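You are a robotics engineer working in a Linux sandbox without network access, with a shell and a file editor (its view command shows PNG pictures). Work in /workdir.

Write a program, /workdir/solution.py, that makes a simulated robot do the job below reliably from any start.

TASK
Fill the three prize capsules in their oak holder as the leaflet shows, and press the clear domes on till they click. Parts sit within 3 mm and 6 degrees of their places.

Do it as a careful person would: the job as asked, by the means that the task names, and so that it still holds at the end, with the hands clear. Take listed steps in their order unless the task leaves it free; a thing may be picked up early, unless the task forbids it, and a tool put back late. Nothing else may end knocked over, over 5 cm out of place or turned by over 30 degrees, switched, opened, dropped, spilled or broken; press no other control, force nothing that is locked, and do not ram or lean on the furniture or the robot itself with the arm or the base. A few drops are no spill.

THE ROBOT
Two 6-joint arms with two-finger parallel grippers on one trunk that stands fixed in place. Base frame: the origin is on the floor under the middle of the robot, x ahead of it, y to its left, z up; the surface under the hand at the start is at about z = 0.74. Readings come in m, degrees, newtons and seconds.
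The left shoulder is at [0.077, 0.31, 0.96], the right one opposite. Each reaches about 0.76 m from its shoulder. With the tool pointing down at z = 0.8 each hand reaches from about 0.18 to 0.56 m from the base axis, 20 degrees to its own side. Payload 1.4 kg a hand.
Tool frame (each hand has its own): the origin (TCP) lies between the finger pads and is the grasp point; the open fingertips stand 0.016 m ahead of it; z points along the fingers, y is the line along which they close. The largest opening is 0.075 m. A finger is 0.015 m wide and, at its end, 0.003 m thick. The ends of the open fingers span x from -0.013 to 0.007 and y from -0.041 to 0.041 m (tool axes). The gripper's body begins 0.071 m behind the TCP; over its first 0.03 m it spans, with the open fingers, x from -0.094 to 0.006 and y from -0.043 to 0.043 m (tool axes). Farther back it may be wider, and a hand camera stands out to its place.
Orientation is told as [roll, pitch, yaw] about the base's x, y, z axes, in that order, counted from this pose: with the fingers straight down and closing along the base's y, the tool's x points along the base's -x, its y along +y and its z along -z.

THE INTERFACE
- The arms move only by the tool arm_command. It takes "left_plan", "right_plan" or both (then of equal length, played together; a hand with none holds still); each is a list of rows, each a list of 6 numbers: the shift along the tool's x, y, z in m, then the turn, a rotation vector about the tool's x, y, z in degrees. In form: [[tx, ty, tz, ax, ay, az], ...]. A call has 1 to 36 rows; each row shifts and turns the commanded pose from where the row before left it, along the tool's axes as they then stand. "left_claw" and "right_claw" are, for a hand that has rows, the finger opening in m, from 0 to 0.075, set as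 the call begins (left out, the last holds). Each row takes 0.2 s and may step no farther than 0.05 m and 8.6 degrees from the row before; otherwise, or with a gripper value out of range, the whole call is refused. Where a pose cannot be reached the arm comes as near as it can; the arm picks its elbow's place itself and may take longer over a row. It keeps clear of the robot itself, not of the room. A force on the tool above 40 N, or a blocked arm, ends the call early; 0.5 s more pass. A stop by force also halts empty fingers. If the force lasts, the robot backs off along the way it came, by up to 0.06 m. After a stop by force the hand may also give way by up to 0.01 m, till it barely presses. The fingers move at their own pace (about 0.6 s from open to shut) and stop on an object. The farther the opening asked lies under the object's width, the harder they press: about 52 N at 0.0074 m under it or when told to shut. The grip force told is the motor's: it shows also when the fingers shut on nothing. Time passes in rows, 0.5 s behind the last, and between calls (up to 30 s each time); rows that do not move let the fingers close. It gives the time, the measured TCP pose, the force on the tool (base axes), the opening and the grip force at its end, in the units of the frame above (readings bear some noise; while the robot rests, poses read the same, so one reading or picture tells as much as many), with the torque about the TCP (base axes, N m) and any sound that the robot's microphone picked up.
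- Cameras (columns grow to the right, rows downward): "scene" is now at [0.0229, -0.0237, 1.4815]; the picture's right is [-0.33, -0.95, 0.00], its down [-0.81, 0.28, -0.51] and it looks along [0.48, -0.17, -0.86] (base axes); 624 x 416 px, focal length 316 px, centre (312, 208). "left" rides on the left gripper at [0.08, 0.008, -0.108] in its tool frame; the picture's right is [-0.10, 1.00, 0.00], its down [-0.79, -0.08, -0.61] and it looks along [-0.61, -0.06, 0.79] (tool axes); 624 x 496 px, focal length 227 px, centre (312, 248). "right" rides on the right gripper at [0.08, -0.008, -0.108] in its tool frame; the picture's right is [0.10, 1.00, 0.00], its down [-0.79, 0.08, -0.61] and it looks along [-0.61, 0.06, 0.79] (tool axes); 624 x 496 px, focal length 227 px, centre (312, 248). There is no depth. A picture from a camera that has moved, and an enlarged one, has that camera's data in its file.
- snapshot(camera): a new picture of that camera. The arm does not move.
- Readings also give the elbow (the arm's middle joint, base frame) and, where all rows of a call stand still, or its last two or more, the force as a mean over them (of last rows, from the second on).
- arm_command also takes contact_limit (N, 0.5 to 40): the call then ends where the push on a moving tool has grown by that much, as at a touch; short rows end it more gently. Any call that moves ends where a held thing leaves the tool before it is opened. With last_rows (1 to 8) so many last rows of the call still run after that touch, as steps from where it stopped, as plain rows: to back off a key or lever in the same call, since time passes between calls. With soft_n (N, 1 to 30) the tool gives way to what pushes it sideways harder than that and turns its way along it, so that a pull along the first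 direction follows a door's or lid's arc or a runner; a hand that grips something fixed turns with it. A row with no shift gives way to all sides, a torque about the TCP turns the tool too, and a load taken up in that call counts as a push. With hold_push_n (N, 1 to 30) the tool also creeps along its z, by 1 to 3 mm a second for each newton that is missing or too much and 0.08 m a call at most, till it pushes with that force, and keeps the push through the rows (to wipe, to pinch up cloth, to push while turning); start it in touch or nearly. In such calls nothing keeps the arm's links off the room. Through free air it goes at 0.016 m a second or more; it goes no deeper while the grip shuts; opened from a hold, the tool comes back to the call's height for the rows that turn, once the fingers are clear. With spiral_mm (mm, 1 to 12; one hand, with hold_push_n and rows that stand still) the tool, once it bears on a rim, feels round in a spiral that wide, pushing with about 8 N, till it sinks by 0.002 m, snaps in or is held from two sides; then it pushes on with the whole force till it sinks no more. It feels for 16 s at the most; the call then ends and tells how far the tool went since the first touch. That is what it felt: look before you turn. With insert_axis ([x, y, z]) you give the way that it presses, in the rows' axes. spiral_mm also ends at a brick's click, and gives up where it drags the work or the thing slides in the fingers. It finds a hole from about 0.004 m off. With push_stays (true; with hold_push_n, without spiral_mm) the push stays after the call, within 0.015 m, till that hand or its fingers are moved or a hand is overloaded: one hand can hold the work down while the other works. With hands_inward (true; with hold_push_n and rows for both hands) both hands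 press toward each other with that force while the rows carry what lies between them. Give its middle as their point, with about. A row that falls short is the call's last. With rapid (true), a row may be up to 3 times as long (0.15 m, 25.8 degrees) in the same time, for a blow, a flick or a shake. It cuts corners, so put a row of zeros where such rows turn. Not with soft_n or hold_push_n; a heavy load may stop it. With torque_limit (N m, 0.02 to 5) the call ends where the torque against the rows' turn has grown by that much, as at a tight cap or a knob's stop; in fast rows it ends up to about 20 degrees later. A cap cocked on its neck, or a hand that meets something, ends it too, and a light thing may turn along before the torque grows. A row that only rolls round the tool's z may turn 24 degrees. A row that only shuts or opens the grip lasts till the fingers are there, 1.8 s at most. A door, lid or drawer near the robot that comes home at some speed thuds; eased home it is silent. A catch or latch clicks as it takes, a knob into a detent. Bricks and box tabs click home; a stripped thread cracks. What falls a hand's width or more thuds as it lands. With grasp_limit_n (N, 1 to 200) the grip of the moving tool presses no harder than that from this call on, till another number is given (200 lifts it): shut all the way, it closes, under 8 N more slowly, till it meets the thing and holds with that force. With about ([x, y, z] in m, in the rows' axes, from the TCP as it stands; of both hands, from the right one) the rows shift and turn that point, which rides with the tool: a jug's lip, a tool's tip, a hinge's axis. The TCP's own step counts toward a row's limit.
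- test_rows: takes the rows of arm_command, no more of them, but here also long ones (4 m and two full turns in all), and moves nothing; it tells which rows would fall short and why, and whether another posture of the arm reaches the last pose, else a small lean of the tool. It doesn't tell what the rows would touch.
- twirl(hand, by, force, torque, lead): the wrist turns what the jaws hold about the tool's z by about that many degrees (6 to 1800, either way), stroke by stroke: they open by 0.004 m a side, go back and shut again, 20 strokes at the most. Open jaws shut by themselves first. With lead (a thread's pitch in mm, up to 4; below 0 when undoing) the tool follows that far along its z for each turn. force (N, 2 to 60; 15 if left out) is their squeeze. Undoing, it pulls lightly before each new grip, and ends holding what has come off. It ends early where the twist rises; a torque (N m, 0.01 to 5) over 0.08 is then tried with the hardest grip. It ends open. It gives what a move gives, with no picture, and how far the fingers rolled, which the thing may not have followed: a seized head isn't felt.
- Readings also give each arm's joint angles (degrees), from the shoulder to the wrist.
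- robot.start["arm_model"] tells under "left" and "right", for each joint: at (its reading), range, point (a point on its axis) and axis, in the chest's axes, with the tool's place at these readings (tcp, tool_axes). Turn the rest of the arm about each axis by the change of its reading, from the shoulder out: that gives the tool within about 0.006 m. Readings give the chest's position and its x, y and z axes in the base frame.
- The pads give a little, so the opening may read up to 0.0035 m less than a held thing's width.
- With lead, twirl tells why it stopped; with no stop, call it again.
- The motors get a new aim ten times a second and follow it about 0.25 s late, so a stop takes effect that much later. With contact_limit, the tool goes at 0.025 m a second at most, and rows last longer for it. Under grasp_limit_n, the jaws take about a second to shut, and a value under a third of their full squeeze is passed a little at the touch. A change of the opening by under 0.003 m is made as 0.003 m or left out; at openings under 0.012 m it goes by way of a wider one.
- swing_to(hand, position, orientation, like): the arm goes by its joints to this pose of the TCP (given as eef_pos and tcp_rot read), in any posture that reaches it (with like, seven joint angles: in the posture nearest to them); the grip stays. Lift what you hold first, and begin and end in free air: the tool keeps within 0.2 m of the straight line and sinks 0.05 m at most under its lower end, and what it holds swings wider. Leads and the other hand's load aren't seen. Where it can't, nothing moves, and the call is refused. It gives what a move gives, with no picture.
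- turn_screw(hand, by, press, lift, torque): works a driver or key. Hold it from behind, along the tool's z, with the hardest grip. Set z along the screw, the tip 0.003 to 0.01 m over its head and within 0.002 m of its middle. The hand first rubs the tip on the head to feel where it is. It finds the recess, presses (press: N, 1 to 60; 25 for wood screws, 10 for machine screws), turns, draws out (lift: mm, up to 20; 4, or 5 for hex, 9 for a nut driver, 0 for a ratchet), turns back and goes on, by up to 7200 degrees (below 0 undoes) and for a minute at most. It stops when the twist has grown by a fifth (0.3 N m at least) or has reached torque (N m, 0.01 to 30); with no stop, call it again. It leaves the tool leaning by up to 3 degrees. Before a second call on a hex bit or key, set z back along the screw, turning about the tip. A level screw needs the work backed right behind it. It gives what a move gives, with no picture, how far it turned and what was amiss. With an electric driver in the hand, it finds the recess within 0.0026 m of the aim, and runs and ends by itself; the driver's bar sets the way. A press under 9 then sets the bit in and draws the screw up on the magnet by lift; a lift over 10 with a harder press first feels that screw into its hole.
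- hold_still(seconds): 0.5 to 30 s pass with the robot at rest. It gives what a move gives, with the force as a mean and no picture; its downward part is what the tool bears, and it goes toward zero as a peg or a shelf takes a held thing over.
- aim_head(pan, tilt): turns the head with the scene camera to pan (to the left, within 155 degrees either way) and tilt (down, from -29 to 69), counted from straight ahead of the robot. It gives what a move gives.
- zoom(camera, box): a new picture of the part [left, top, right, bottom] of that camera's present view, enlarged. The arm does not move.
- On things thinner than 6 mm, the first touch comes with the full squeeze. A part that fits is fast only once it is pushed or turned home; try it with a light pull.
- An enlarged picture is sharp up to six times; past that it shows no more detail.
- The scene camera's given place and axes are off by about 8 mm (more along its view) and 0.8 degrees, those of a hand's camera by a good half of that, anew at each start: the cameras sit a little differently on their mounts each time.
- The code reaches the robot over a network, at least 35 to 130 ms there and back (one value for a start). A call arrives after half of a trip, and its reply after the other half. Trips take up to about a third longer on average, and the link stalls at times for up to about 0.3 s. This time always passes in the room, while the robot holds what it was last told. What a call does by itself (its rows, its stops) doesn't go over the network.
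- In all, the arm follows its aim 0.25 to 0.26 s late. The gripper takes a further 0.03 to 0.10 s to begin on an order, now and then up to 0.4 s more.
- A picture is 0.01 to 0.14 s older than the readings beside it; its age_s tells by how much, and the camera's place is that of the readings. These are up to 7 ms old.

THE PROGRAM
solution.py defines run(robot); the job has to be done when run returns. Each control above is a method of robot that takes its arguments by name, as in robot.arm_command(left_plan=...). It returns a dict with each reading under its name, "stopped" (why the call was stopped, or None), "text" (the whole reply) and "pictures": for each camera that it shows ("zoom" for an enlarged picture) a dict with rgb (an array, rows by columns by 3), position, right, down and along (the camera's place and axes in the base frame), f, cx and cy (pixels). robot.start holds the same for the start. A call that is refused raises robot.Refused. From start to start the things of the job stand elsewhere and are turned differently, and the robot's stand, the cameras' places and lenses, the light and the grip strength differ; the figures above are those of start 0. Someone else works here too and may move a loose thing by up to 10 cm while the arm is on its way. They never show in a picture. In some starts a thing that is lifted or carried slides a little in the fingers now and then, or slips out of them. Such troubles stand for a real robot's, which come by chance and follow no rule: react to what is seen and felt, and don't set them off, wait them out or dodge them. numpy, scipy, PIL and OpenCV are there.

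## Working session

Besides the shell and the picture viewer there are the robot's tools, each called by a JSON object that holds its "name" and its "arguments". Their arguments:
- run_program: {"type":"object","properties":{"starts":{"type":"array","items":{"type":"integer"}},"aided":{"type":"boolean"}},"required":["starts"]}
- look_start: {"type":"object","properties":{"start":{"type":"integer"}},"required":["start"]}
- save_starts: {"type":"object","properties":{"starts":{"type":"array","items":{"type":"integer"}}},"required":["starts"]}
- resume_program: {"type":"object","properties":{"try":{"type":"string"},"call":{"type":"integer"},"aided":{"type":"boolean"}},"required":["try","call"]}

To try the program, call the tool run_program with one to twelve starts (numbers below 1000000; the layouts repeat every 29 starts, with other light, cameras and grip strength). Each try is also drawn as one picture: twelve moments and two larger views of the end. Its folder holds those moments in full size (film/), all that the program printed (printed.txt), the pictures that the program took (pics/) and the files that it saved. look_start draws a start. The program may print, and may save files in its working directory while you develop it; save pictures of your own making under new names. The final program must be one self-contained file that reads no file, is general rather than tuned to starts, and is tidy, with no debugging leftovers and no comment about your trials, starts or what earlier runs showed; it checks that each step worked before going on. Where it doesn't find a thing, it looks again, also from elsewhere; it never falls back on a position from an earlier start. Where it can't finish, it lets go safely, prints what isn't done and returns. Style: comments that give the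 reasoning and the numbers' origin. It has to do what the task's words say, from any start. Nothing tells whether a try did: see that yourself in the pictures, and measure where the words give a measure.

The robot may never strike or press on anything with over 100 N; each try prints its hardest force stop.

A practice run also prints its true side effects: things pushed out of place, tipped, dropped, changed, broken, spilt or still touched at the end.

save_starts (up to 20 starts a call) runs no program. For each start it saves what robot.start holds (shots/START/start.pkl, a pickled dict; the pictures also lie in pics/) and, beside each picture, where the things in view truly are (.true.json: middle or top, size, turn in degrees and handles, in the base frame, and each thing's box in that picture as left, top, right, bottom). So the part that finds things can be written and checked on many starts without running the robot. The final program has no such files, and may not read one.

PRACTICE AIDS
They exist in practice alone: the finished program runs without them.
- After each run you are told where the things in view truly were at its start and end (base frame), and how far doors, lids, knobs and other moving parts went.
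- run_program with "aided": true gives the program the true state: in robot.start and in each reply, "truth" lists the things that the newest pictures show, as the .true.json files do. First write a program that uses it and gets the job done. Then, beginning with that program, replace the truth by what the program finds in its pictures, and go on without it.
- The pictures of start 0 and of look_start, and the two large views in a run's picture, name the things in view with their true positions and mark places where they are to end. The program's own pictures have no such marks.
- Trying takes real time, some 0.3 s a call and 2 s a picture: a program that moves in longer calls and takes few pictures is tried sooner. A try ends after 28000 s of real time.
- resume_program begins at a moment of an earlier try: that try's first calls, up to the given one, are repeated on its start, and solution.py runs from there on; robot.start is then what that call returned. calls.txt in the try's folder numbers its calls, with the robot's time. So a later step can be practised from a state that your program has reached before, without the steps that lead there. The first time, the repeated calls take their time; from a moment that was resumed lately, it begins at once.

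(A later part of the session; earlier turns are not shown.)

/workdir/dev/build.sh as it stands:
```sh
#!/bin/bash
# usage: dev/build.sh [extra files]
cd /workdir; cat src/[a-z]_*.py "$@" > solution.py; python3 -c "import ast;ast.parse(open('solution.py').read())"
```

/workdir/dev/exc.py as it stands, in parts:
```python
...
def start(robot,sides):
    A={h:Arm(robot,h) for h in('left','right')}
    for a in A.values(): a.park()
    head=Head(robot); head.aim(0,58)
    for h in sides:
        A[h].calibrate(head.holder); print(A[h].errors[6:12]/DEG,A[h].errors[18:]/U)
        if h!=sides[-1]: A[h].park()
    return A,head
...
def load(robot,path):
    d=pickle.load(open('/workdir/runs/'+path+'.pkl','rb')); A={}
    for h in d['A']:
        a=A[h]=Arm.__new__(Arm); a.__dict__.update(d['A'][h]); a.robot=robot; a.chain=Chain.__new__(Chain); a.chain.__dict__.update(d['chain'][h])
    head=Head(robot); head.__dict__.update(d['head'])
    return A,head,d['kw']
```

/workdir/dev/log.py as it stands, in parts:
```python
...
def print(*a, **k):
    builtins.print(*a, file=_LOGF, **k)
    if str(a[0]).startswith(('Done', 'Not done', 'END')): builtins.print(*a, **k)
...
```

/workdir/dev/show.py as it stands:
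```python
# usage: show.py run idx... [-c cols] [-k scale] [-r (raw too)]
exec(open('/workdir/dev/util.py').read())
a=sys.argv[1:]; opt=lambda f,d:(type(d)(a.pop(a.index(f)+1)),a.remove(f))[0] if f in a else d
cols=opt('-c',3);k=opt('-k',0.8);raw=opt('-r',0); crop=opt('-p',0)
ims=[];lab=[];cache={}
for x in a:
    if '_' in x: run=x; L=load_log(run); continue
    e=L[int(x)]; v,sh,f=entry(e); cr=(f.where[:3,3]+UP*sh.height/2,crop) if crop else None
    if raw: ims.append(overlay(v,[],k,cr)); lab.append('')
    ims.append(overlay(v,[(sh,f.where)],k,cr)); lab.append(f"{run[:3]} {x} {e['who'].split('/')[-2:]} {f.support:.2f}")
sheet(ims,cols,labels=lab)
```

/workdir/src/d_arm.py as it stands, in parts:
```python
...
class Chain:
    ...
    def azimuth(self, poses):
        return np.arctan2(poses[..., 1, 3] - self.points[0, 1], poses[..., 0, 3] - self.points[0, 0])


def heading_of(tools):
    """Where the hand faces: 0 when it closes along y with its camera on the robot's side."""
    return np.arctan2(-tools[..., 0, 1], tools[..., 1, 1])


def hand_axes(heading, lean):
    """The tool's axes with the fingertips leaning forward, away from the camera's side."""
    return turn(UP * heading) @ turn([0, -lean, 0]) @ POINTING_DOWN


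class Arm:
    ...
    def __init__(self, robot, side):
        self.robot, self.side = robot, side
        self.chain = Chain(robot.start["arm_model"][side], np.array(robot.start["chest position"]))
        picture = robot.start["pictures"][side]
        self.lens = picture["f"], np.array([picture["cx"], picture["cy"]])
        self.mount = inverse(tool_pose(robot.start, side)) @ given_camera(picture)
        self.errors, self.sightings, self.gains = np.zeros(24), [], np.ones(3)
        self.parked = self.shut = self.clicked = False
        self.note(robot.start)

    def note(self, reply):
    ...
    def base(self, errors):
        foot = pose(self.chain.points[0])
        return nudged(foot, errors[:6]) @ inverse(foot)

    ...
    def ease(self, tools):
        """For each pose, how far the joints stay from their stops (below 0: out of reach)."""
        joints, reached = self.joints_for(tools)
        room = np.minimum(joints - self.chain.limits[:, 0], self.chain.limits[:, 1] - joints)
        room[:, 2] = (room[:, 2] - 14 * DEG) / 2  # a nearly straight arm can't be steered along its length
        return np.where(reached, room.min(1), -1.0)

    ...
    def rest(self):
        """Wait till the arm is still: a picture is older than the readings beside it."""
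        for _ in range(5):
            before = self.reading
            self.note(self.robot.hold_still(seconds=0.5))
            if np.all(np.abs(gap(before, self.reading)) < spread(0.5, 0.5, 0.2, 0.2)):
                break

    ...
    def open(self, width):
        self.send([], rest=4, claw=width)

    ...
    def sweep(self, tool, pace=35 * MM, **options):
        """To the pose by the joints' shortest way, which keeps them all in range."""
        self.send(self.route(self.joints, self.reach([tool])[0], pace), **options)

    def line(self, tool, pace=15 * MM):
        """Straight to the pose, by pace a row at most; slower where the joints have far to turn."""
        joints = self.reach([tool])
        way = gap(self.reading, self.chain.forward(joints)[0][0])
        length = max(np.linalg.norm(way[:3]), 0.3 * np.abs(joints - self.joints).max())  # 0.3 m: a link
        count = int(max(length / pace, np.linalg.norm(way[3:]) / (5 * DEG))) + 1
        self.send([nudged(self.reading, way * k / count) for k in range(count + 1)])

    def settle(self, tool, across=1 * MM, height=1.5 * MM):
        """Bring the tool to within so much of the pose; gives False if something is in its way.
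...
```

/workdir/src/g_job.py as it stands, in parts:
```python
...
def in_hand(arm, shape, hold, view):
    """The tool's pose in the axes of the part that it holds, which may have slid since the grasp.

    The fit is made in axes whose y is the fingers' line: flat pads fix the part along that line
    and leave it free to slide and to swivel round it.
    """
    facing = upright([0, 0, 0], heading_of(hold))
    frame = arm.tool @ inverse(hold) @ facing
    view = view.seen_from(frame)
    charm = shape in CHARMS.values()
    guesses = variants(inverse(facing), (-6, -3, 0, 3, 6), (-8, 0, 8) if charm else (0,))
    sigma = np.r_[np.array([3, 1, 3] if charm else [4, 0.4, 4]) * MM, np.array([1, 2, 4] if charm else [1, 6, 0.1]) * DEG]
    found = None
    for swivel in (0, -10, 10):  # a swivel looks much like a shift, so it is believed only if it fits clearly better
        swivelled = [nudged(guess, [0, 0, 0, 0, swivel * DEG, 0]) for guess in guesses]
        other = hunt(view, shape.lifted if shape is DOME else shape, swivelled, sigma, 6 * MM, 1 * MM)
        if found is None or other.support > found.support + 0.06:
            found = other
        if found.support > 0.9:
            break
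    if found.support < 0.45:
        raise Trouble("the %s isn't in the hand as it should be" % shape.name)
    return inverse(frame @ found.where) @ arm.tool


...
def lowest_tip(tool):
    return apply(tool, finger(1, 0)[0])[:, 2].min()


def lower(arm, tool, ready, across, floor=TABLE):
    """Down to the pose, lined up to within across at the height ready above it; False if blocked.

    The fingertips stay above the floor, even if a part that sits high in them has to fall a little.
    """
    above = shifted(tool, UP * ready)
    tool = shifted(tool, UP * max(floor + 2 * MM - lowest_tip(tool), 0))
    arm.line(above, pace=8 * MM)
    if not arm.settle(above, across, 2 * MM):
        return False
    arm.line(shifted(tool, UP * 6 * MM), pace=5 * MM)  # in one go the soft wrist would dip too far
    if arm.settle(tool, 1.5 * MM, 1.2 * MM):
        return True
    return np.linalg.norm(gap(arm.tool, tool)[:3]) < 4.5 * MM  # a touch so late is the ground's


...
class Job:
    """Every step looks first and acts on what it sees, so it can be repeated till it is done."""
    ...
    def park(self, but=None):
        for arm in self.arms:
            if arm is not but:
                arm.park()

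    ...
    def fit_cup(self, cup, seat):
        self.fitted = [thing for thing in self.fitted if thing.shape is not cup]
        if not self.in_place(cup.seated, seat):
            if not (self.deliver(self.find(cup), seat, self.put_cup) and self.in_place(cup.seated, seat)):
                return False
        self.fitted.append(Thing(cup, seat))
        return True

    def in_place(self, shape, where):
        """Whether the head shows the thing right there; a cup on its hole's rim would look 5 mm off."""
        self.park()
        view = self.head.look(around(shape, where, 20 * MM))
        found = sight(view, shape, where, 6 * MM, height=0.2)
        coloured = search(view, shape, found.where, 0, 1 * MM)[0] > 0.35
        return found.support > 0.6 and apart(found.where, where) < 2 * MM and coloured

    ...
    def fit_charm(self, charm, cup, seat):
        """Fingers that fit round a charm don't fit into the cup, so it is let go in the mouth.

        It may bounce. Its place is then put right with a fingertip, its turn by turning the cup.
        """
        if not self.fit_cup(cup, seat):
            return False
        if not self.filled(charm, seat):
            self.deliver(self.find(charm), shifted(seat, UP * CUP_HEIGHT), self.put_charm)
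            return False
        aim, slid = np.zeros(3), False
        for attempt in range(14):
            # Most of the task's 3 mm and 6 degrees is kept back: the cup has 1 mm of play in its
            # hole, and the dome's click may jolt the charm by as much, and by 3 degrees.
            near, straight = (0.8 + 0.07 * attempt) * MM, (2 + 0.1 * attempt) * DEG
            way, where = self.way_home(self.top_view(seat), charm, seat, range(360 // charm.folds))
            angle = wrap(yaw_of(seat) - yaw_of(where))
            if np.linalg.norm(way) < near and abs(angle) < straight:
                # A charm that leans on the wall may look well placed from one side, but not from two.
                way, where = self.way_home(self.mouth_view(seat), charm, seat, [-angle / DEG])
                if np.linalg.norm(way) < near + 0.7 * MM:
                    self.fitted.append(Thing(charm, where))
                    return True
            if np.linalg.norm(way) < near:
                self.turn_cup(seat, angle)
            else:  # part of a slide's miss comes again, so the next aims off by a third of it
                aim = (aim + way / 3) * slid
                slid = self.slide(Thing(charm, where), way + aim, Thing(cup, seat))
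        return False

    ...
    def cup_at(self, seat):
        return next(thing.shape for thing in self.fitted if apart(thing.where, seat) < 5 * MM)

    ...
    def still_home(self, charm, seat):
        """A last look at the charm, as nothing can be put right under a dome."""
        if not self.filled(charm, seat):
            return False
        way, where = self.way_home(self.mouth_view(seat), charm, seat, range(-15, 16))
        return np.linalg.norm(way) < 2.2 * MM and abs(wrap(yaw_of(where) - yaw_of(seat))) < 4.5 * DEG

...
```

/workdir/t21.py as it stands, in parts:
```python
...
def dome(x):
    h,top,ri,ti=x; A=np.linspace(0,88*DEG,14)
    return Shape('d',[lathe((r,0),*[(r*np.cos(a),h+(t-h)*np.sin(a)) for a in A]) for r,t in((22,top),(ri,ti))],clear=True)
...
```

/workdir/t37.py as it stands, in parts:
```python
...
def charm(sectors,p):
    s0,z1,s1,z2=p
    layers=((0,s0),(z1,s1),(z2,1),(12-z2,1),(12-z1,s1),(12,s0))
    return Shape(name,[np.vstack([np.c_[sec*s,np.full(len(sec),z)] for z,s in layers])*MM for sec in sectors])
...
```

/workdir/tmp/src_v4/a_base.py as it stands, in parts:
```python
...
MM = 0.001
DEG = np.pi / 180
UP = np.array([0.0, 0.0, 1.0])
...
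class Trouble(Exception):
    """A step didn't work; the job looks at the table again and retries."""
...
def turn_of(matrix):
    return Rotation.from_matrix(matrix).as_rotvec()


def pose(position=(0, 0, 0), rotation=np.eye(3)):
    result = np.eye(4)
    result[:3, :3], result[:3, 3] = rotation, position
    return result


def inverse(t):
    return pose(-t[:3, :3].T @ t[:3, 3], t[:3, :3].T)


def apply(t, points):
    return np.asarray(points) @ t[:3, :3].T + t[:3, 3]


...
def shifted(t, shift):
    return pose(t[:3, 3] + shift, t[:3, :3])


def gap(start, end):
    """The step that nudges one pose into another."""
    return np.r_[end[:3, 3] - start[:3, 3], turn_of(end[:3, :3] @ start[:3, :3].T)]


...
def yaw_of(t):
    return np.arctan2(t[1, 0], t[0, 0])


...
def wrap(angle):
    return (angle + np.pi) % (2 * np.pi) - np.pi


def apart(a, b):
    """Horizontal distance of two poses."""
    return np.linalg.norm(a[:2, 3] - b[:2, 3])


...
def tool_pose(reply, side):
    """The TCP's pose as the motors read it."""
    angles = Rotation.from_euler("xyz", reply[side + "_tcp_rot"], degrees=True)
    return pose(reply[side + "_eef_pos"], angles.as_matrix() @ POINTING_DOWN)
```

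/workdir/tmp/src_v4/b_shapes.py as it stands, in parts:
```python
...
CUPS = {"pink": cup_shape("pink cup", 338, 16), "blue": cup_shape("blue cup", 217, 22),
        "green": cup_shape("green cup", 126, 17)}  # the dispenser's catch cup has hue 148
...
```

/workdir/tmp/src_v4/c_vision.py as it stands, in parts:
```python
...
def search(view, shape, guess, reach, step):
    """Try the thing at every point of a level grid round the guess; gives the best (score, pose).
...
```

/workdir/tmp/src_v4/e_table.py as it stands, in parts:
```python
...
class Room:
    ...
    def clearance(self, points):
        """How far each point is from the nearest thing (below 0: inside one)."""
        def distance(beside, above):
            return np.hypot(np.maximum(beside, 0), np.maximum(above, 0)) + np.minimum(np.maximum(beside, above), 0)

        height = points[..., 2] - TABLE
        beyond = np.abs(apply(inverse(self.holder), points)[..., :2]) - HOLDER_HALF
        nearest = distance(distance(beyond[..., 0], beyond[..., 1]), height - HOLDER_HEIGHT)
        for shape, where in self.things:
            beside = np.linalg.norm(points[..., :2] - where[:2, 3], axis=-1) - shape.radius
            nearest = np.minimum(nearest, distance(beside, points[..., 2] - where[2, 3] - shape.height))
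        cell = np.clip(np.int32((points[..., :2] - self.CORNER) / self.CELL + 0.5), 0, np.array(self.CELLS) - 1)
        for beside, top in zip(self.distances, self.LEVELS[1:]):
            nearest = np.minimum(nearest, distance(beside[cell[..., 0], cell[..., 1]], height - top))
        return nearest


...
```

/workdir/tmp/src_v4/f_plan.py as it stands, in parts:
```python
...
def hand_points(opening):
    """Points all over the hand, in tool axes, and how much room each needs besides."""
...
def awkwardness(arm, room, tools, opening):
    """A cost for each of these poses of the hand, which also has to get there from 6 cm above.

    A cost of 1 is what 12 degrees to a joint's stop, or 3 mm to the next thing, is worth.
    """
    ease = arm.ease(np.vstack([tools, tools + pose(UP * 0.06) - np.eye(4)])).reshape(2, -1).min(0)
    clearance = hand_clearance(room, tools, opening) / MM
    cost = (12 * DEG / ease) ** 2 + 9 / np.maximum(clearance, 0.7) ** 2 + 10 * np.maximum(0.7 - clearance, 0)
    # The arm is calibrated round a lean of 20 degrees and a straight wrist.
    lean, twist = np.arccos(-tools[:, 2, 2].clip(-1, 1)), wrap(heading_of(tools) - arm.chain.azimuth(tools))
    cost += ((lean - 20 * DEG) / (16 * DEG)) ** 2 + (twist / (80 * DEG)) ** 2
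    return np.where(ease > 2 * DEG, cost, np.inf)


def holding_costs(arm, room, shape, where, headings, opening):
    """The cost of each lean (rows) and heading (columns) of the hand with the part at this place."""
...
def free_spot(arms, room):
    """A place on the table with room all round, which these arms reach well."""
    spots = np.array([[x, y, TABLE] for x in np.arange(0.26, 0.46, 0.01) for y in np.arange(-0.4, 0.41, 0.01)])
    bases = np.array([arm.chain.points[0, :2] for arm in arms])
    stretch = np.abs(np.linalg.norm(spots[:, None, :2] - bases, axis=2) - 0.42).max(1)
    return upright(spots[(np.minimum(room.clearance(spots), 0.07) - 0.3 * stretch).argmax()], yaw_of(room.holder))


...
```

View /workdir/runs/052_start106/film.png

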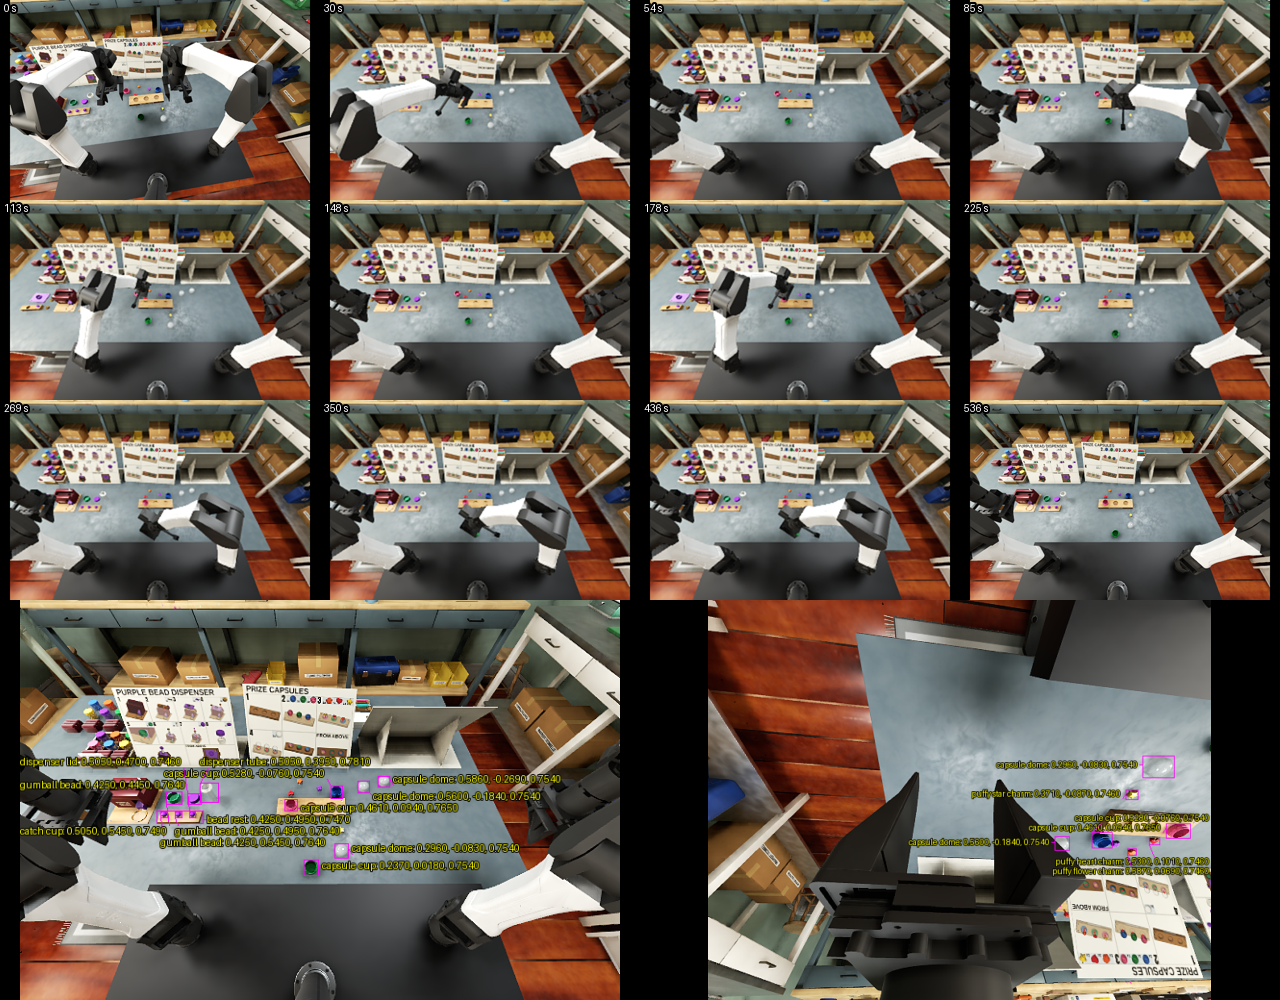

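```bash
cd /workdir && sed -n 118,127p runs/052_start106/calls.txt; cat > dev/ex18.py <<'E'

def run(robot):
    np.set_printoptions(linewidth=200, suppress=True, precision=3)
    r = robot.hold_still(seconds=0.5); print(r['right_eef_pos'], r['right_tcp_rot'], r['right_joint angles'])
    T = tool_pose(r, 'right'); down = T[:3, :3].T @ [0, 0, -0.01]
    print(robot.test_rows(right_plan=[[*map(float, down), 0, 0, 0]] * 5)['text'])
    r = robot.arm_command(right_plan=[[*map(float, down), 0, 0, 0]] * 4 + [[0] * 6] * 3); print(r['text'][:900])
    print(robot.start['arm_model']['right']['range'])
E
dev/build.sh dev/ex18.py
```

```text
118 238.8 s zoom
119 241.0 s arm_command
120 242.0 s arm_command
121 242.7 s arm_command
122 243.5 s arm_command
123 245.1 s arm_command
124 247.2 s arm_command
125 254.8 s arm_command
126 254.8 s zoom
127 255.1 s zoom
```

{"name": "resume_program", "arguments": {"try": "052_start106", "call": 120}}

```text
start 106: the program ran to its end; ended at 244 s after 3 calls; force stops 0; side effects: none; picture: runs/053_start106/film.png
truly, at the start (base frame, m): capsule cup middle [0.549, 0.165, 0.754], turned 165.0 degrees; puffy star charm middle [0.371, -0.087, 0.746], turned -75.0 degrees; capsule cup middle [0.323, 0.068, 0.754], turned 99.0 degrees; puffy heart charm middle [0.513, 0.101, 0.746], turned 107.0 degrees; capsule cup middle [0.528, -0.076, 0.754], turned 120.0 degrees; puffy flower charm middle [0.587, 0.069, 0.746], turned 91.0 degrees; capsule dome middle [0.296, -0.083, 0.754], turned 141.0 degrees; capsule dome middle [0.586, -0.269, 0.754], turned 178.0 degrees; capsule dome middle [0.56, -0.184, 0.754], turned 63.0 degrees; dispenser tube middle [0.505, 0.395, 0.781], turned -90.0 degrees; gumball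 bead middle [0.425, 0.445, 0.764], turned -90.0 degrees; puffy butterfly charm middle [0.551, -0.01, 0.746], turned -78.0 degrees; gumball bead middle [0.425, 0.495, 0.764], turned -90.0 degrees; bead rest middle [0.425, 0.495, 0.747], turned -90.0 degrees; dispenser lid middle [0.505, 0.47, 0.746], turned -90.0 degrees; gumball bead middle [0.425, 0.545, 0.764], turned -90.0 degrees
truly, at the end (base frame, m): capsule cup middle [0.461, 0.094, 0.765], turned 153.0 degrees; puffy star charm middle [0.371, -0.087, 0.746], turned -75.0 degrees; capsule cup middle [0.237, 0.018, 0.754], turned 99.0 degrees; puffy heart charm middle [0.53, 0.101, 0.746], turned 107.0 degrees; capsule cup middle [0.528, -0.076, 0.754], turned 120.0 degrees; puffy flower charm middle [0.587, 0.069, 0.746], turned 91.0 degrees; capsule dome middle [0.296, -0.083, 0.754], turned 141.0 degrees; capsule dome middle [0.586, -0.269, 0.754], turned 178.0 degrees; capsule dome middle [0.56, -0.184, 0.754], turned 63.0 degrees; gumball bead middle [0.425, 0.495, 0.764], turned -90.0 degrees; gumball bead middle [0.425, 0.545, 0.764], turned -90.0 degrees; gumball bead middle [0.425, 0.445, 0.764], turned -90.0 degrees; bead rest middle [0.425, 0.495, 0.747], turned -90.0 degrees; puffy butterfly charm middle [0.551, -0.01, 0.746], turned -78.0 degrees; dispenser tube middle [0.505, 0.395, 0.781], turned -90.0 degrees; dispenser lid middle [0.505, 0.47, 0.746], turned -90.0 degrees
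[0.2299, 0.027, 0.7905] [0.2, -22.2, 60.0] [62.6, 25.0, 0.0, 121.0, 11.8, 90.8, 2.4]
right hand would fall short: row 1, 2, 3, 4, 5 (row 1: the arm would meet the robot's body; short by 0.01 m and 0.0 degrees; no clear posture reaches the last pose from here; it does with the tool turned by [-13.0, 7.0, 0.0] degrees about the base axes)
t: 243.8
left_eef_pos: [0.2263, 0.5098, 0.9964]
left_tcp_rot: [0.0, -0.4, -2.2]
left_force: [0.2, 1.0, 0.4]
left_wrist_torque: [0.0, 0.0, 0.03]
left_grip_width: 0.0541
left_finger_force: 0.0
left_joint angles: [-44.9, 5.0, 0.0, 95.6, 79.1, 89.8, -47.1]
left_elbow: [0.0899, 0.3302, 1.223]
right_eef_pos: [0.2298, 0.027, 0.7905]
right_tcp_rot: [0.2, -22.2, 60.0]
right_force: [-0.2, 0.4, 0.9]
right_wrist_torque: [-0.01, 0.0, 0.02]
right_grip_width: 0.0581
right_finger_force: 0.1
right_joint angles: [62.6, 25.0, 0.0, 121.0, 11.8, 90.8, 2.4]
right_elbow: [0.1208, -0.1831, 1.1989]
right hand out of reach, approached as far as the arm can: row 1 (row 1: the arm would meet the robot's body; short by 0.009 m and 0.0 degrees)
right joints allow a turn about the tool's z of: [0.0, -10.0]
chest position: [-0.0001, -0.0001, 0.96]
chest axes: [[1.0, 0.0, 0.0], [0.0, 1.0, 0.0], [0.0, 0.0, 1.0]]
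head pan
[[-148.0, 173.0], [-88.0, 118.0], [0.0, 0.0], [2.0, 175.0], [-88.0, 88.0], [2.0, 178.0], [-118.0, 118.0]]
```

```bash
cd /workdir && cat > dev/ex18.py <<'E'

def run(robot):
    import pickle, re
    rng = np.random.default_rng(0); out = []
    job = Job(robot); job.park()
    for arm in job.arms:
        arm.sweep(pose([0.35, 0.2 if arm.side == 'left' else -0.2, 0.95], hand_axes(0, 0.3))); arm.rest()
        n = 0
        while n < 260:
            p = np.array([rng.uniform(0.19, 0.33), rng.uniform(-0.35, 0.35), 0.87])
            tool = pose(p); tool = pose(p, hand_axes(arm.chain.azimuth(tool) + rng.uniform(-110, 110) * DEG, rng.uniform(4, 48) * DEG))
            tools = np.array([shifted(tool, -UP * 5 * MM * k) for k in range(25)])
            if arm.ease(tools[[0, -1]]).min() < 3 * DEG: continue
            n += 1; poses = [arm.reading] + list(tools)
            steps = [inverse(a) @ b for a, b in zip(poses, poses[1:])]
            rows = [[*map(float, s[:3, 3]), *map(float, np.degrees(turn_of(s[:3, :3])))] for s in steps]
            out.append((arm.side, tool, robot.test_rows(**{arm.side + '_plan': rows})['text']))
        arm.park()
    pickle.dump(out, open('probe.pkl', 'wb'))
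E
dev/build.sh dev/ex18.py
```

```text
(no output)
```

{"name": "run_program", "arguments": {"starts": [0], "aided": true}}

```text
start 0: the program ran to its end; ended at 53 s after 528 calls; force stops 0; side effects: none; picture: runs/054_start0/film.png
truly, at the start (base frame, m): capsule cup middle [0.637, 0.135, 0.754], turned -1.0 degrees; puffy star charm middle [0.46, -0.048, 0.746], turned -119.0 degrees; capsule cup middle [0.448, 0.219, 0.754], turned 127.0 degrees; puffy heart charm middle [0.39, 0.09, 0.746], turned 45.0 degrees; capsule cup middle [0.554, 0.163, 0.754], turned -105.0 degrees; puffy flower charm middle [0.524, 0.231, 0.746], turned -58.0 degrees; capsule dome middle [0.516, -0.4, 0.754], turned -139.0 degrees; capsule dome middle [0.659, -0.34, 0.754], turned -102.0 degrees; capsule dome middle [0.326, -0.2, 0.754], turned -52.0 degrees; gumball bead middle [0.475, 0.445, 0.764], turned -90.0 degrees; gumball bead middle [0.475, 0.495, 0.764], turned -90.0 degrees; gumball bead middle [0.475, 0.395, 0.764], turned -90.0 degrees; bead rest middle [0.475, 0.445, 0.747], turned -90.0 degrees; dispenser tube middle [0.555, 0.345, 0.781], turned -90.0 degrees; dispenser lid middle [0.555, 0.42, 0.746], turned -90.0 degrees; catch cup middle [0.555, 0.495, 0.749], turned -90.0 degrees
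truly, at the end (base frame, m): capsule cup middle [0.637, 0.135, 0.754], turned -1.0 degrees; puffy star charm middle [0.46, -0.048, 0.746], turned -119.0 degrees; capsule cup middle [0.448, 0.219, 0.754], turned 127.0 degrees; puffy heart charm middle [0.39, 0.09, 0.746], turned 45.0 degrees; capsule cup middle [0.554, 0.163, 0.754], turned -105.0 degrees; puffy flower charm middle [0.524, 0.231, 0.746], turned -58.0 degrees; capsule dome middle [0.516, -0.4, 0.754], turned -139.0 degrees; capsule dome middle [0.659, -0.34, 0.754], turned -102.0 degrees; capsule dome middle [0.326, -0.2, 0.754], turned -52.0 degrees; gumball bead middle [0.475, 0.495, 0.764], turned -90.0 degrees; gumball bead middle [0.475, 0.445, 0.764], turned -90.0 degrees; bead rest middle [0.475, 0.445, 0.747], turned -90.0 degrees; gumball bead middle [0.475, 0.395, 0.764], turned -90.0 degrees; catch cup middle [0.555, 0.495, 0.749], turned -90.0 degrees; dispenser lid middle [0.555, 0.42, 0.746], turned -90.0 degrees; dispenser tube middle [0.555, 0.345, 0.781], turned -90.0 degrees
```

```bash
cd /workdir && export OMP_NUM_THREADS=1 OPENBLAS_NUM_THREADS=1 && cat > dev/t80.py <<'E'
exec(open('/workdir/dev/util.py').read())
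import re,collections
O=pickle.load(open('/workdir/runs/054_start0/probe.pkl','rb'))
print(collections.Counter(re.sub(r'[-\d.]+(, )?','',t)[:110] for _,_,t in O).most_common(6))
R=[]
for s,T,t in O:
    m=re.search(r'fall short: row (\d+)',t); k=int(m.group(1)) if m else 99
    z=0.87-0.005*(k-1)
    lean=np.degrees(np.arccos(-T[2,2])); h=np.degrees(heading_of(T))
    W=shifted(T,UP*(z-0.87)) 
    if 1<k<99: R.append([s=='left',T[0,3]*1e3,T[1,3]*1e3,z*1e3,h,lean,*(apply(W,[.08,0,-.108])*1e3),*(apply(W,[0,0,-.18])*1e3)])
R=np.array(R); print(len(R), sum('short: row 1,' in t or 'short: row 1 ' in t for _,_,t in O))
np.set_printoptions(precision=0); print(R[np.argsort(R[:,1])][::2].astype(int))
E
python3 dev/t80.py
```

```text
[('every row is in reach', 274), ("right hand would fall short: row  (row : the arm would meet the robot's body; short by  m and  degrees; no cle", 132), ("left hand would fall short: row  (row : the arm would meet the robot's body; short by  m and  degrees; no clea", 108), ("left hand would fall short: row  (row : the arm would meet the robot's body; short by  m and  degrees; another", 4), ("right hand would fall short: row  (row : the arm would meet the robot's body; short by  m and  degrees; anothe", 2)]
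235 11
[[   1  192 -184 ...  133 -191  979]
 [   1  193 -105 ...  247 -105  996]
 [   1  194 -106 ...  119 -109  968]
 ...
 [   0  300 -244 ...  232 -233  946]
 [   0  305  144 ...  224  132  955]
 [   1  317  -67 ...  198 -100  965]]
```

```bash
cd /workdir && export OMP_NUM_THREADS=1 OPENBLAS_NUM_THREADS=1 && cat >> dev/t80.py <<'E'
for r in R[np.argsort(R[:,1])][::5].astype(int): print(*r[:9])
# fit: box (x<X, z<Z) with margin m against hand points
P,need=hand_points(0.075)
def dist(W,X,Z):
    p=apply(W,P); a=np.maximum(p[:,0]-X,0); b=np.maximum(p[:,2]-Z,0); return np.hypot(a,b)+np.minimum(np.maximum(p[:,0]-X,p[:,2]-Z),0)-need
best=[]
for X in np.arange(.14,.26,.01):
  for Z in np.arange(.72,.82,.01):
    d=[]
    for s,T,t in O:
        m=re.search(r'fall short: row (\d+)',t); k=int(m.group(1)) if m else 99
        if 1<k<99: d.append(dist(shifted(T,-UP*0.005*(k-1)),X,Z).min())
    best.append((np.std(d)*1e3,X*1e3,Z*1e3,np.mean(d)*1e3,np.max(d)*1e3))
print(np.array(sorted(best)[:6]))
E
python3 dev/t80.py | tail -54
```

```text
 [   1  317  -67 ...  198 -100  965]]
1 192 -184 810 6 19 82 -197 885
0 194 149 845 32 19 100 88 919
1 196 109 850 -161 6 283 138 948
0 198 195 855 49 16 128 113 935
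0 201 218 830 17 32 81 180 878
1 202 -136 840 -40 15 121 -67 922
0 203 190 855 61 39 140 75 887
1 204 64 804 -1 27 83 68 863
1 206 -13 845 -16 44 78 24 865
0 206 170 860 -13 39 80 200 893
1 207 -148 845 -52 28 133 -51 901
1 209 142 850 24 47 87 87 864
0 211 -89 760 33 6 135 -140 858
1 213 27 765 -36 7 137 83 861
0 214 -43 835 77 21 190 -154 905
1 215 -17 835 -45 37 124 75 871
0 217 -154 820 -36 30 117 -81 872
1 218 -28 804 -120 35 282 82 845
0 220 150 865 -15 47 91 185 878
0 221 -182 765 7 9 125 -195 858
0 226 141 820 72 33 187 21 866
0 227 35 820 41 34 132 -49 862
0 228 -102 780 -54 15 166 -16 861
1 231 -56 795 37 24 138 -127 860
0 232 -29 770 11 12 133 -50 858
1 234 -84 815 22 32 118 -132 863
0 236 73 830 46 40 146 -21 861
0 239 28 780 16 16 136 -1 860
0 240 233 815 52 33 162 133 859
0 241 130 760 -16 6 154 156 858
0 244 -20 815 -24 33 129 32 861
0 245 -52 770 35 11 163 -110 859
0 247 25 760 -35 6 173 77 858
1 250 22 770 -15 10 155 49 861
1 254 196 790 17 20 146 163 863
1 256 164 750 -36 8 179 222 844
0 260 -110 820 -30 35 150 -46 860
1 264 105 780 19 16 162 70 860
0 267 17 835 -22 40 146 68 865
1 267 190 785 18 19 163 154 860
1 270 25 825 -14 37 145 57 862
0 276 -194 785 30 22 177 -252 854
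0 283 98 780 -38 23 192 170 847
1 285 63 795 -10 24 170 85 861
0 288 -59 825 25 37 171 -114 860
0 292 -96 790 -21 24 182 -53 854
0 300 -244 780 -9 22 186 -226 849
[[  4. 140. 810.  40.  68.]
 [  5. 140. 800.  48.  77.]
 [  6. 150. 810.  36.  66.]
 [  7. 140. 790.  56.  86.]
 [  8. 150. 800.  44.  72.]
 [  8. 160. 810.  32.  58.]]
```

```bash
cd /workdir && export OMP_NUM_THREADS=1 OPENBLAS_NUM_THREADS=1; grep -B14 -m1 "isn't in the hand" runs/052_start110/log.txt | grep -v "settle -> True" | cut -c1-150; grep -B14 -m1 "isn't in the hand" runs/052_start104/log.txt | grep -v "settle -> True" | cut -c1-150;  grep -B44 -m1 "doesn't go" runs/052_start109/log.txt | grep -v "settle -> True" | cut -c1-140 | sed 's/carry.put_cup.//' | head -30
```

```text
   survey -> dome(671,1) dome(568,-128) dome(472,-82) tube(551,451) dome(739,318)
carry dome at [473. -82. 740.] put_dome left cost 1.3 lean 28 goal [510.6 150.5] yaw 44  (call 435, t 836, cpu 97)
   [116] reach_for/hover/sight dome sup 0.69 vis 0.95 off [-0.1 -1.   0.   0.2  0.3  0. ] at [472.9 -83.  740. ] yaw 0.0
   close -> width 42.8
   [117] bring/held/in_hand dome sup 0.40 vis 0.87 off [ 0.1 -0.1  0.9 -0.2  0.1 -0. ] at [ 0.1 -0.1  0.9] yaw 62.8
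   [118] bring/held/in_hand dome sup 0.41 vis 0.87 off [ 1.9 -0.6 -0.2 -0.4  9.6  0. ] at [ 1.9 -0.6 -0.2] yaw 62.8
   [119] bring/held/in_hand dome sup 0.41 vis 0.87 off [  1.8  -0.6  -0.1  -0.4 -10.3  -0. ] at [ 1.8 -0.6 -0.1] yaw 62.7
   [120] bring/held/in_hand dome sup 0.44 vis 0.87 off [ 1.3 -0.3  0.2 -0.2 -0.3  0. ] at [ 1.3 -0.3  0.2] yaw 62.8
   [121] bring/held/in_hand dome sup 0.39 vis 0.87 off [ 1.7 -0.4 -0.1 -0.4  9.7 -0. ] at [ 1.7 -0.4 -0.1] yaw 62.8
   [122] bring/held/in_hand dome sup 0.40 vis 0.87 off [  1.7  -0.4  -0.1  -0.4 -10.3  -0. ] at [ 1.7 -0.4 -0.1] yaw 62.7
Trying again: the dome isn't in the hand as it should be
   survey -> dome(629,-302) dome(525,-132) tube(566,399) dome(450,-145) dome(737,331) dome(740,272)
carry dome at [ 450. -145.  740.] put_dome left cost 1.2 lean 28 goal [521.   98.2] yaw 25  (call 546, t 1007, cpu 117)
   [122] reach_for/hover/sight dome sup 0.65 vis 1.00 off [-0.5 -0.1  0.2  0.2  0.1  0. ] at [ 449.5 -145.1  740.2] yaw 0.0
   close -> width 43.7
   [123] bring/held/in_hand dome sup 0.39 vis 0.87 off [ 2.1 -0.5  0.7 -0.6 -0.6 -0. ] at [ 2.1 -0.5  0.7] yaw 48.8
   [124] bring/held/in_hand dome sup 0.38 vis 0.86 off [ 2.2 -0.5  0.6 -0.6  9.3  0. ] at [ 2.2 -0.5  0.6] yaw 48.8
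   [125] bring/held/in_hand dome sup 0.38 vis 0.86 off [  2.1  -0.5   0.6  -0.7 -10.6  -0. ] at [ 2.1 -0.5  0.6] yaw 48.7
   [126] bring/held/in_hand dome sup 0.43 vis 0.87 off [ 2.  -0.   0.8 -0.3 -0.8  0. ] at [ 2.  -0.   0.8] yaw 48.8
   [127] bring/held/in_hand dome sup 0.41 vis 0.87 off [ 2.  -0.4  0.7 -0.5  9.2 -0. ] at [ 2.  -0.4  0.7] yaw 48.8
   [128] bring/held/in_hand dome sup 0.41 vis 0.87 off [  2.    0.    0.8  -0.2 -10.7   0. ] at [2.  0.  0.8] yaw 48.8
Trying again: the dome isn't in the hand as it should be
achieve == fit_cup pink cup   (call 52, t 87, cpu 20)
   [16] g/in_place/sight pink cup sup 0.29 vis 1.00 off [-3.6 -1.  -0.3  0.1 -0.1  0. ] at [461.   86.1 750.7] yaw 0.1
   in_place -> False TRUTH [0.448, 0.223, 0.754] yaw 99 tilt 0 cup TRUTH [0.448, 0.223, 0.754] yaw 99 tilt 0
   survey -> pink(620,-14) blue(452,216) green(588,307) star(384,-121) heart(414,60) flower(529,104) dome(484,-166) dome(551,-333) dome(609,
carry pink cup at [620.8 -14.2 740. ] put_cup right cost 3.6 lean 36 goal [464.6  87.2] yaw 17  (call 55, t 87, cpu 24)
   [17] reach_for/hover/sight pink cup sup 0.81 vis 1.00 off [-0.5  0.3 -0.3 -0.3  0.2 -0. ] at [620.3 -13.8 739.7] yaw -0.0
   close -> width 43.0
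   [18] bring/held/in_hand pink cup sup 0.92 vis 0.94 off [-1.6  0.3 -2.9  0.3  0.7  0. ] at [-1.6  0.3 -2.9] yaw -27.0
   [19] see_holder holder sup 0.93 vis 0.30 off [ 0.3  1.2  0.2 -0.1 -0.   0.2] at [465.   13.4 740.2] yaw 0.3
   [20] in_hand pink cup sup 0.89 vis 0.94 off [-1.6  0.3 -2.8  0.2  0.6 -0. ] at [-1.6  0.3 -2.8] yaw -27.0
   [21] in_hand pink cup sup 0.90 vis 0.94 off [-1.6  0.3 -2.8  0.2 10.6 -0. ] at [-1.6  0.3 -2.8] yaw -27.0
   [22] in_hand pink cup sup 0.90 vis 0.94 off [-1.7  0.3 -2.8  0.2 -9.4 -0. ] at [-1.7  0.3 -2.8] yaw -27.0
   [23] sight holder sup 0.99 vis 0.17 off [ 0.5  1.4 -0.5 -0.1 -0.2  0. ] at [465.1  13.5 739.5] yaw 0.1
   settle -> False n 3 miss [-1.6  0.5 -8.5 -0.1  0.  -0. ] F [-2.2, -1.4, 3.9]
   [24] in_hand pink cup sup 0.92 vis 0.95 off [-1.3  0.4 -3.5  0.2  1.6  0. ] at [-1.3  0.4 -3.5] yaw -27.0
   [25] sight holder sup 0.93 vis 0.14 off [ 1.6  1.2 -0.7 -0.  -0.3 -0. ] at [466.3  13.4 739.3] yaw 0.1
   settle -> False n 5 miss [ 1.6 -0.4 -4.5 -0.  -0.  -0.2] F [-2.2, -2.0, 2.3]
   [26] in_hand pink cup sup 0.87 vis 0.95 off [ 0.2  0.3 -3.2 -0.1 -4.2 -0. ] at [ 0.2  0.3 -3.2] yaw -27.1
   [27] in_hand pink cup sup 0.85 vis 0.95 off [ 0.3  0.3 -3.2 -0.1  5.8 -0. ] at [ 0.3  0.3 -3.2] yaw -27.1
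   [28] in_hand pink cup sup 0.88 vis 0.95 off [  0.    0.1  -3.1  -0.4 -14.1  -0. ] at [ 0.   0.1 -3.1] yaw -27.1
   [29] sight holder sup 0.98 vis 0.14 off [ 1.6  0.5 -0.5  0.  -0.1 -0. ] at [466.3  12.7 739.5] yaw 0.0
   settle -> False n 4 miss [ 0.3  0.5 -6.9  0.2 -0.2  0. ] F [-1.5, -2.8, 2.8]
   [30] in_hand pink cup sup 0.82 vis 0.95 off [ 0.3  0.3 -3.2 -0.1 -4.3 -0. ] at [ 0.3  0.3 -3.2] yaw -27.1
   [31] in_hand pink cup sup 0.85 vis 0.95 off [ 0.2  0.2 -3.2 -0.2  5.7  0. ] at [ 0.2  0.2 -3.2] yaw -27.1
   [32] in_hand pink cup sup 0.83 vis 0.95 off [  0.3   0.3  -3.2  -0.1 -14.3  -0. ] at [ 0.3  0.3 -3.2] yaw -27.1
   [33] sight holder sup 0.95 vis 0.14 off [ 1.6  0.4 -0.4 -0.1 -0.2 -0. ] at [466.3  12.6 739.6] yaw 0.0
   settle -> False n 4 miss [-2.2 -1.9 -8.6  0.6 -0.3  0. ] F [-0.6, -2.0, -0.2]
   [34] in_hand pink cup sup 0.83 vis 0.95 off [ 0.3  0.3 -3.2 -0.2 -4.3  0. ] at [ 0.3  0.3 -3.2] yaw -27.1
   [35] in_hand pink cup sup 0.85 vis 0.95 off [ 0.2  0.3 -3.2 -0.2  5.7  0. ] at [ 0.2  0.3 -3.2] yaw -27.0
   [36] in_hand pink cup sup 0.42 vis 1.00 off [19.4  0.  -6.5 -2.1 -6.4  0. ] at [19.4  0.  -6.5] yaw -27.3
```

```bash
cd /workdir && export OMP_NUM_THREADS=1 OPENBLAS_NUM_THREADS=1 && python3 dev/show.py 052_start110 117 052_start104 123 052_start109 20 30 -c 4 -k 0.62 -r 1; grep -h "held/in_hand dome" runs/052_*/log.txt | awk '{print $5}' | sort -n | uniq -c | awk '{printf "%s:%s ", $2, $1}'
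```

```text
0.32:1 0.35:2 0.37:1 0.38:2 0.39:2 0.40:2 0.41:4 0.42:1 0.43:2 0.44:3 0.45:6 0.46:9 0.47:4 0.49:1 0.51:1 0.56:1 0.57:3 0.59:1 0.60:3 0.63:3 0.65:1 0.67:2 0.68:1 0.70:3 0.71:1 0.72:3 0.73:2 0.74:3 0.75:2 0.76:6 0.77:4 0.78:5 0.79:1 0.80:4 0.81:5 0.82:3 0.83:1 
```

View /workdir/tmp/m.png

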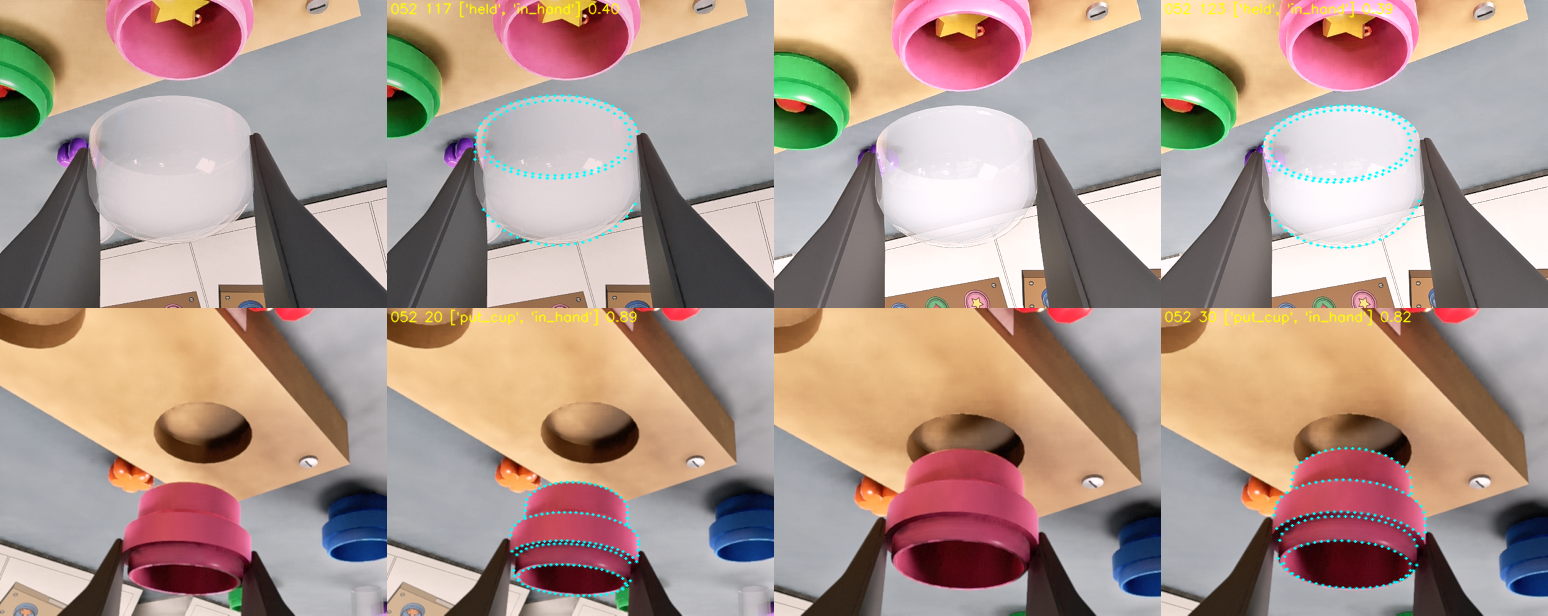

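```bash
cd /workdir && export OMP_NUM_THREADS=1 OPENBLAS_NUM_THREADS=1 && cat > dev/t81.py <<'E'
exec(open('/workdir/dev/util.py').read())
import re
O=pickle.load(open('/workdir/runs/054_start0/probe.pkl','rb'))
P,need=hand_points(0.06)
B=[];F=[]
for s,T,t in O:
    m=re.search(r'fall short: row (\d+)',t); k=int(m.group(1)) if m else 99
    if T[0,3]<0.215: continue
    if 1<k<99: B.append(apply(shifted(T,-UP*0.005*(k-1)),P))
    if k==99: F.append(apply(shifted(T,-UP*0.005*24),P))
B=np.array(B);F=np.array(F)
def dist(p,X,Z):
    a=p[...,0]-X;b=p[...,2]-Z; return (np.hypot(np.maximum(a,0),np.maximum(b,0))+np.minimum(np.maximum(a,b),0)-need).min(1)*1e3
R=[]
for X in np.arange(.10,.22,.01):
  for Z in np.arange(.74,.85,.01):
    d=dist(B,X,Z); m=np.percentile(d,99); R.append((m-np.median(d),X*1e3,Z*1e3,m,d.max(),np.mean(dist(F,X,Z)<m)*100))
print(np.array(sorted(R)[:8]))
E
python3 dev/t81.py
```

```text
[[  5.35 160.   820.    33.42  41.42  40.15]
 [  5.38 170.   840.    13.68  21.42  29.93]
 [  5.86 170.   830.    23.42  31.42  42.7 ]
 [  5.97 160.   830.    24.93  31.42  31.75]
 [  6.14 150.   800.    53.91  61.42  47.81]
 [  6.41 150.   790.    63.41  71.42  56.2 ]
 [  6.41 140.   780.    74.23  81.42  52.55]
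 [  6.47 160.   810.    43.35  51.42  49.27]]
```

```bash
cd /workdir && python3 - <<'E'
def sub(p, *pairs):
    s=open(p).read()
    for a,b in pairs:
        assert s.count(a)==1,(p,a,s.count(a)); s=s.replace(a,b)
    open(p,'w').write(s)
sub('src/g_job.py',
('''    if found.support < 0.45:
        raise Trouble("the %s isn't in the hand''','''    if found.support < (0.3 if shape.clear else 0.45):  # before a light ground, a dome's edges are faint
        raise Trouble("the %s isn't in the hand'''),
('''        self.fitted = [thing for thing in self.fitted if thing.shape is not cup]
        if not self.in_place''','''        self.forget(cup)
        if not self.in_place'''),
('''    def in_place(self, shape, where):''','''    def forget(self, shape):
        self.fitted = [thing for thing in self.fitted if thing.shape is not shape]

    def in_place(self, shape, where):'''),
('''        if not self.fit_cup(cup, seat):
            return False
        if not self.filled''','''        self.forget(charm)
        if not self.fit_cup(cup, seat):
            return False
        if not self.filled'''),
('''        return next(thing.shape for thing in self.fitted if apart(thing.where, seat) < 5 * MM)''',
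 '''        return next(shape for shape, where in self.fitted if shape in CUPS.values() and apart(where, seat) < 5 * MM)'''),
('''        """A last look at the charm, as nothing can be put right under a dome."""''',
 '''        """A last look at the charm, as nothing can be put right under a dome; from the head its loop is too small."""'''),
('''        return np.linalg.norm(way) < 2.2 * MM and abs(wrap(yaw_of(where) - yaw_of(seat))) < 4.5 * DEG''',
 '''        angle = wrap((yaw_of(where) - yaw_of(seat)) * charm.folds) / charm.folds
        return np.linalg.norm(way) < 2.2 * MM and abs(angle) < 4.5 * DEG'''),
('''    above = shifted(tool, UP * ready)
    tool = shifted(tool, UP * max(floor + 2 * MM - lowest_tip(tool), 0))
    arm.line(above, pace=8 * MM)
    if not arm.settle(above, across, 2 * MM):
        return False
    arm.line(shifted(tool, UP * 6 * MM), pace=5 * MM)  # in one go the soft wrist would dip too far
    if arm.settle(tool, 1.5 * MM, 1.2 * MM):
        return True
    return np.linalg.norm(gap(arm.tool, tool)[:3]) < 4.5 * MM  # a touch so late is the ground's
''','''    above = shifted(tool, UP * ready)
    tool = shifted(tool, UP * max(floor + 2 * MM - lowest_tip(tool), 0))
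    arm.line(above, pace=8 * MM)
    if arm.settle(above, across, 2 * MM):
        arm.line(shifted(tool, UP * 6 * MM), pace=5 * MM)  # in one go the soft wrist would dip too far
        if arm.settle(tool, 1.5 * MM, 1.2 * MM) or np.linalg.norm(gap(arm.tool, tool)[:3]) < 4.5 * MM:
            return True  # a touch so late is the ground's
    arm.blocked.append(tool)
    return False
'''))
sub('src/d_arm.py',
('''        self.parked = self.shut = self.clicked = False
''','''        self.parked = self.shut = self.clicked = False
        self.blocked = []  # poses that it didn't get down to
'''))
sub('src/f_plan.py',
('''    cost += ((lean - 20 * DEG) / (16 * DEG)) ** 2 + (twist / (80 * DEG)) ** 2
''','''    cost += ((lean - 20 * DEG) / (16 * DEG)) ** 2 + (twist / (80 * DEG)) ** 2
    for blocked in arm.blocked:  # what was in the way may not show, so the next try comes from another side
        shift, swing = tools[:, :3, 3] - blocked[:3, 3], tools[:, :3, :3] - blocked[:3, :3]
        cost += 2 * np.exp(-(shift ** 2).sum(1) / (30 * MM) ** 2 - (swing ** 2).sum((1, 2)) / 2 / (25 * DEG) ** 2)
'''),
('np.arange(0.26, 0.46, 0.01)','np.arange(0.3, 0.46, 0.01)'))
sub('src/e_table.py',
('''        for shape, where in self.things:
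            beside =''','''        # test_rows tells that the robot keeps its hands some 14 mm off this box round its own base.
        nearest = np.minimum(nearest, distance(points[..., 0] - 0.17, points[..., 2] - 0.84) - 14 * MM)
        for shape, where in self.things:
            beside ='''))
E
grep -n "DROP\|survey" runs/051_start1/log.txt | tail -4 | cut -c1-220;  grep -n "DROP\|survey" runs/051_start3/log.txt | tail -3 | cut -c1-220; tail -1 runs/051_start1/calls.txt runs/051_start3/calls.txt
```

```text
223:   survey -> pink(376,-15) blue(399,109) green(318,164) star(265,83) heart(361,-95) flower(340,-193) dome(311,-1) dome(365,62) dome(301,-45) tube(510,439)
232:DROP ('heart', 51, 0, 27)
233:   survey -> pink(376,-15) blue(399,109) green(318,164) heart(372,-137) flower(340,-193) dome(313,0) dome(365,62) dome(303,-44) tube(510,439)
242:DROP ('flower', 61, 0, 23)
223:   survey -> pink(331,30) blue(306,118) green(273,26) star(444,-133) heart(378,-15) flower(320,222) tube(498,438) dome(289,-54) dome(321,-154) dome(331,-98)
232:DROP ('heart', 69, 0, 31)
233:   survey -> pink(331,30) blue(306,118) green(273,26) star(444,-133) heart(373,-26) flower(320,222) tube(498,438) dome(289,-55) dome(321,-155) dome(331,-98)tail: option used in invalid context -- 1
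```

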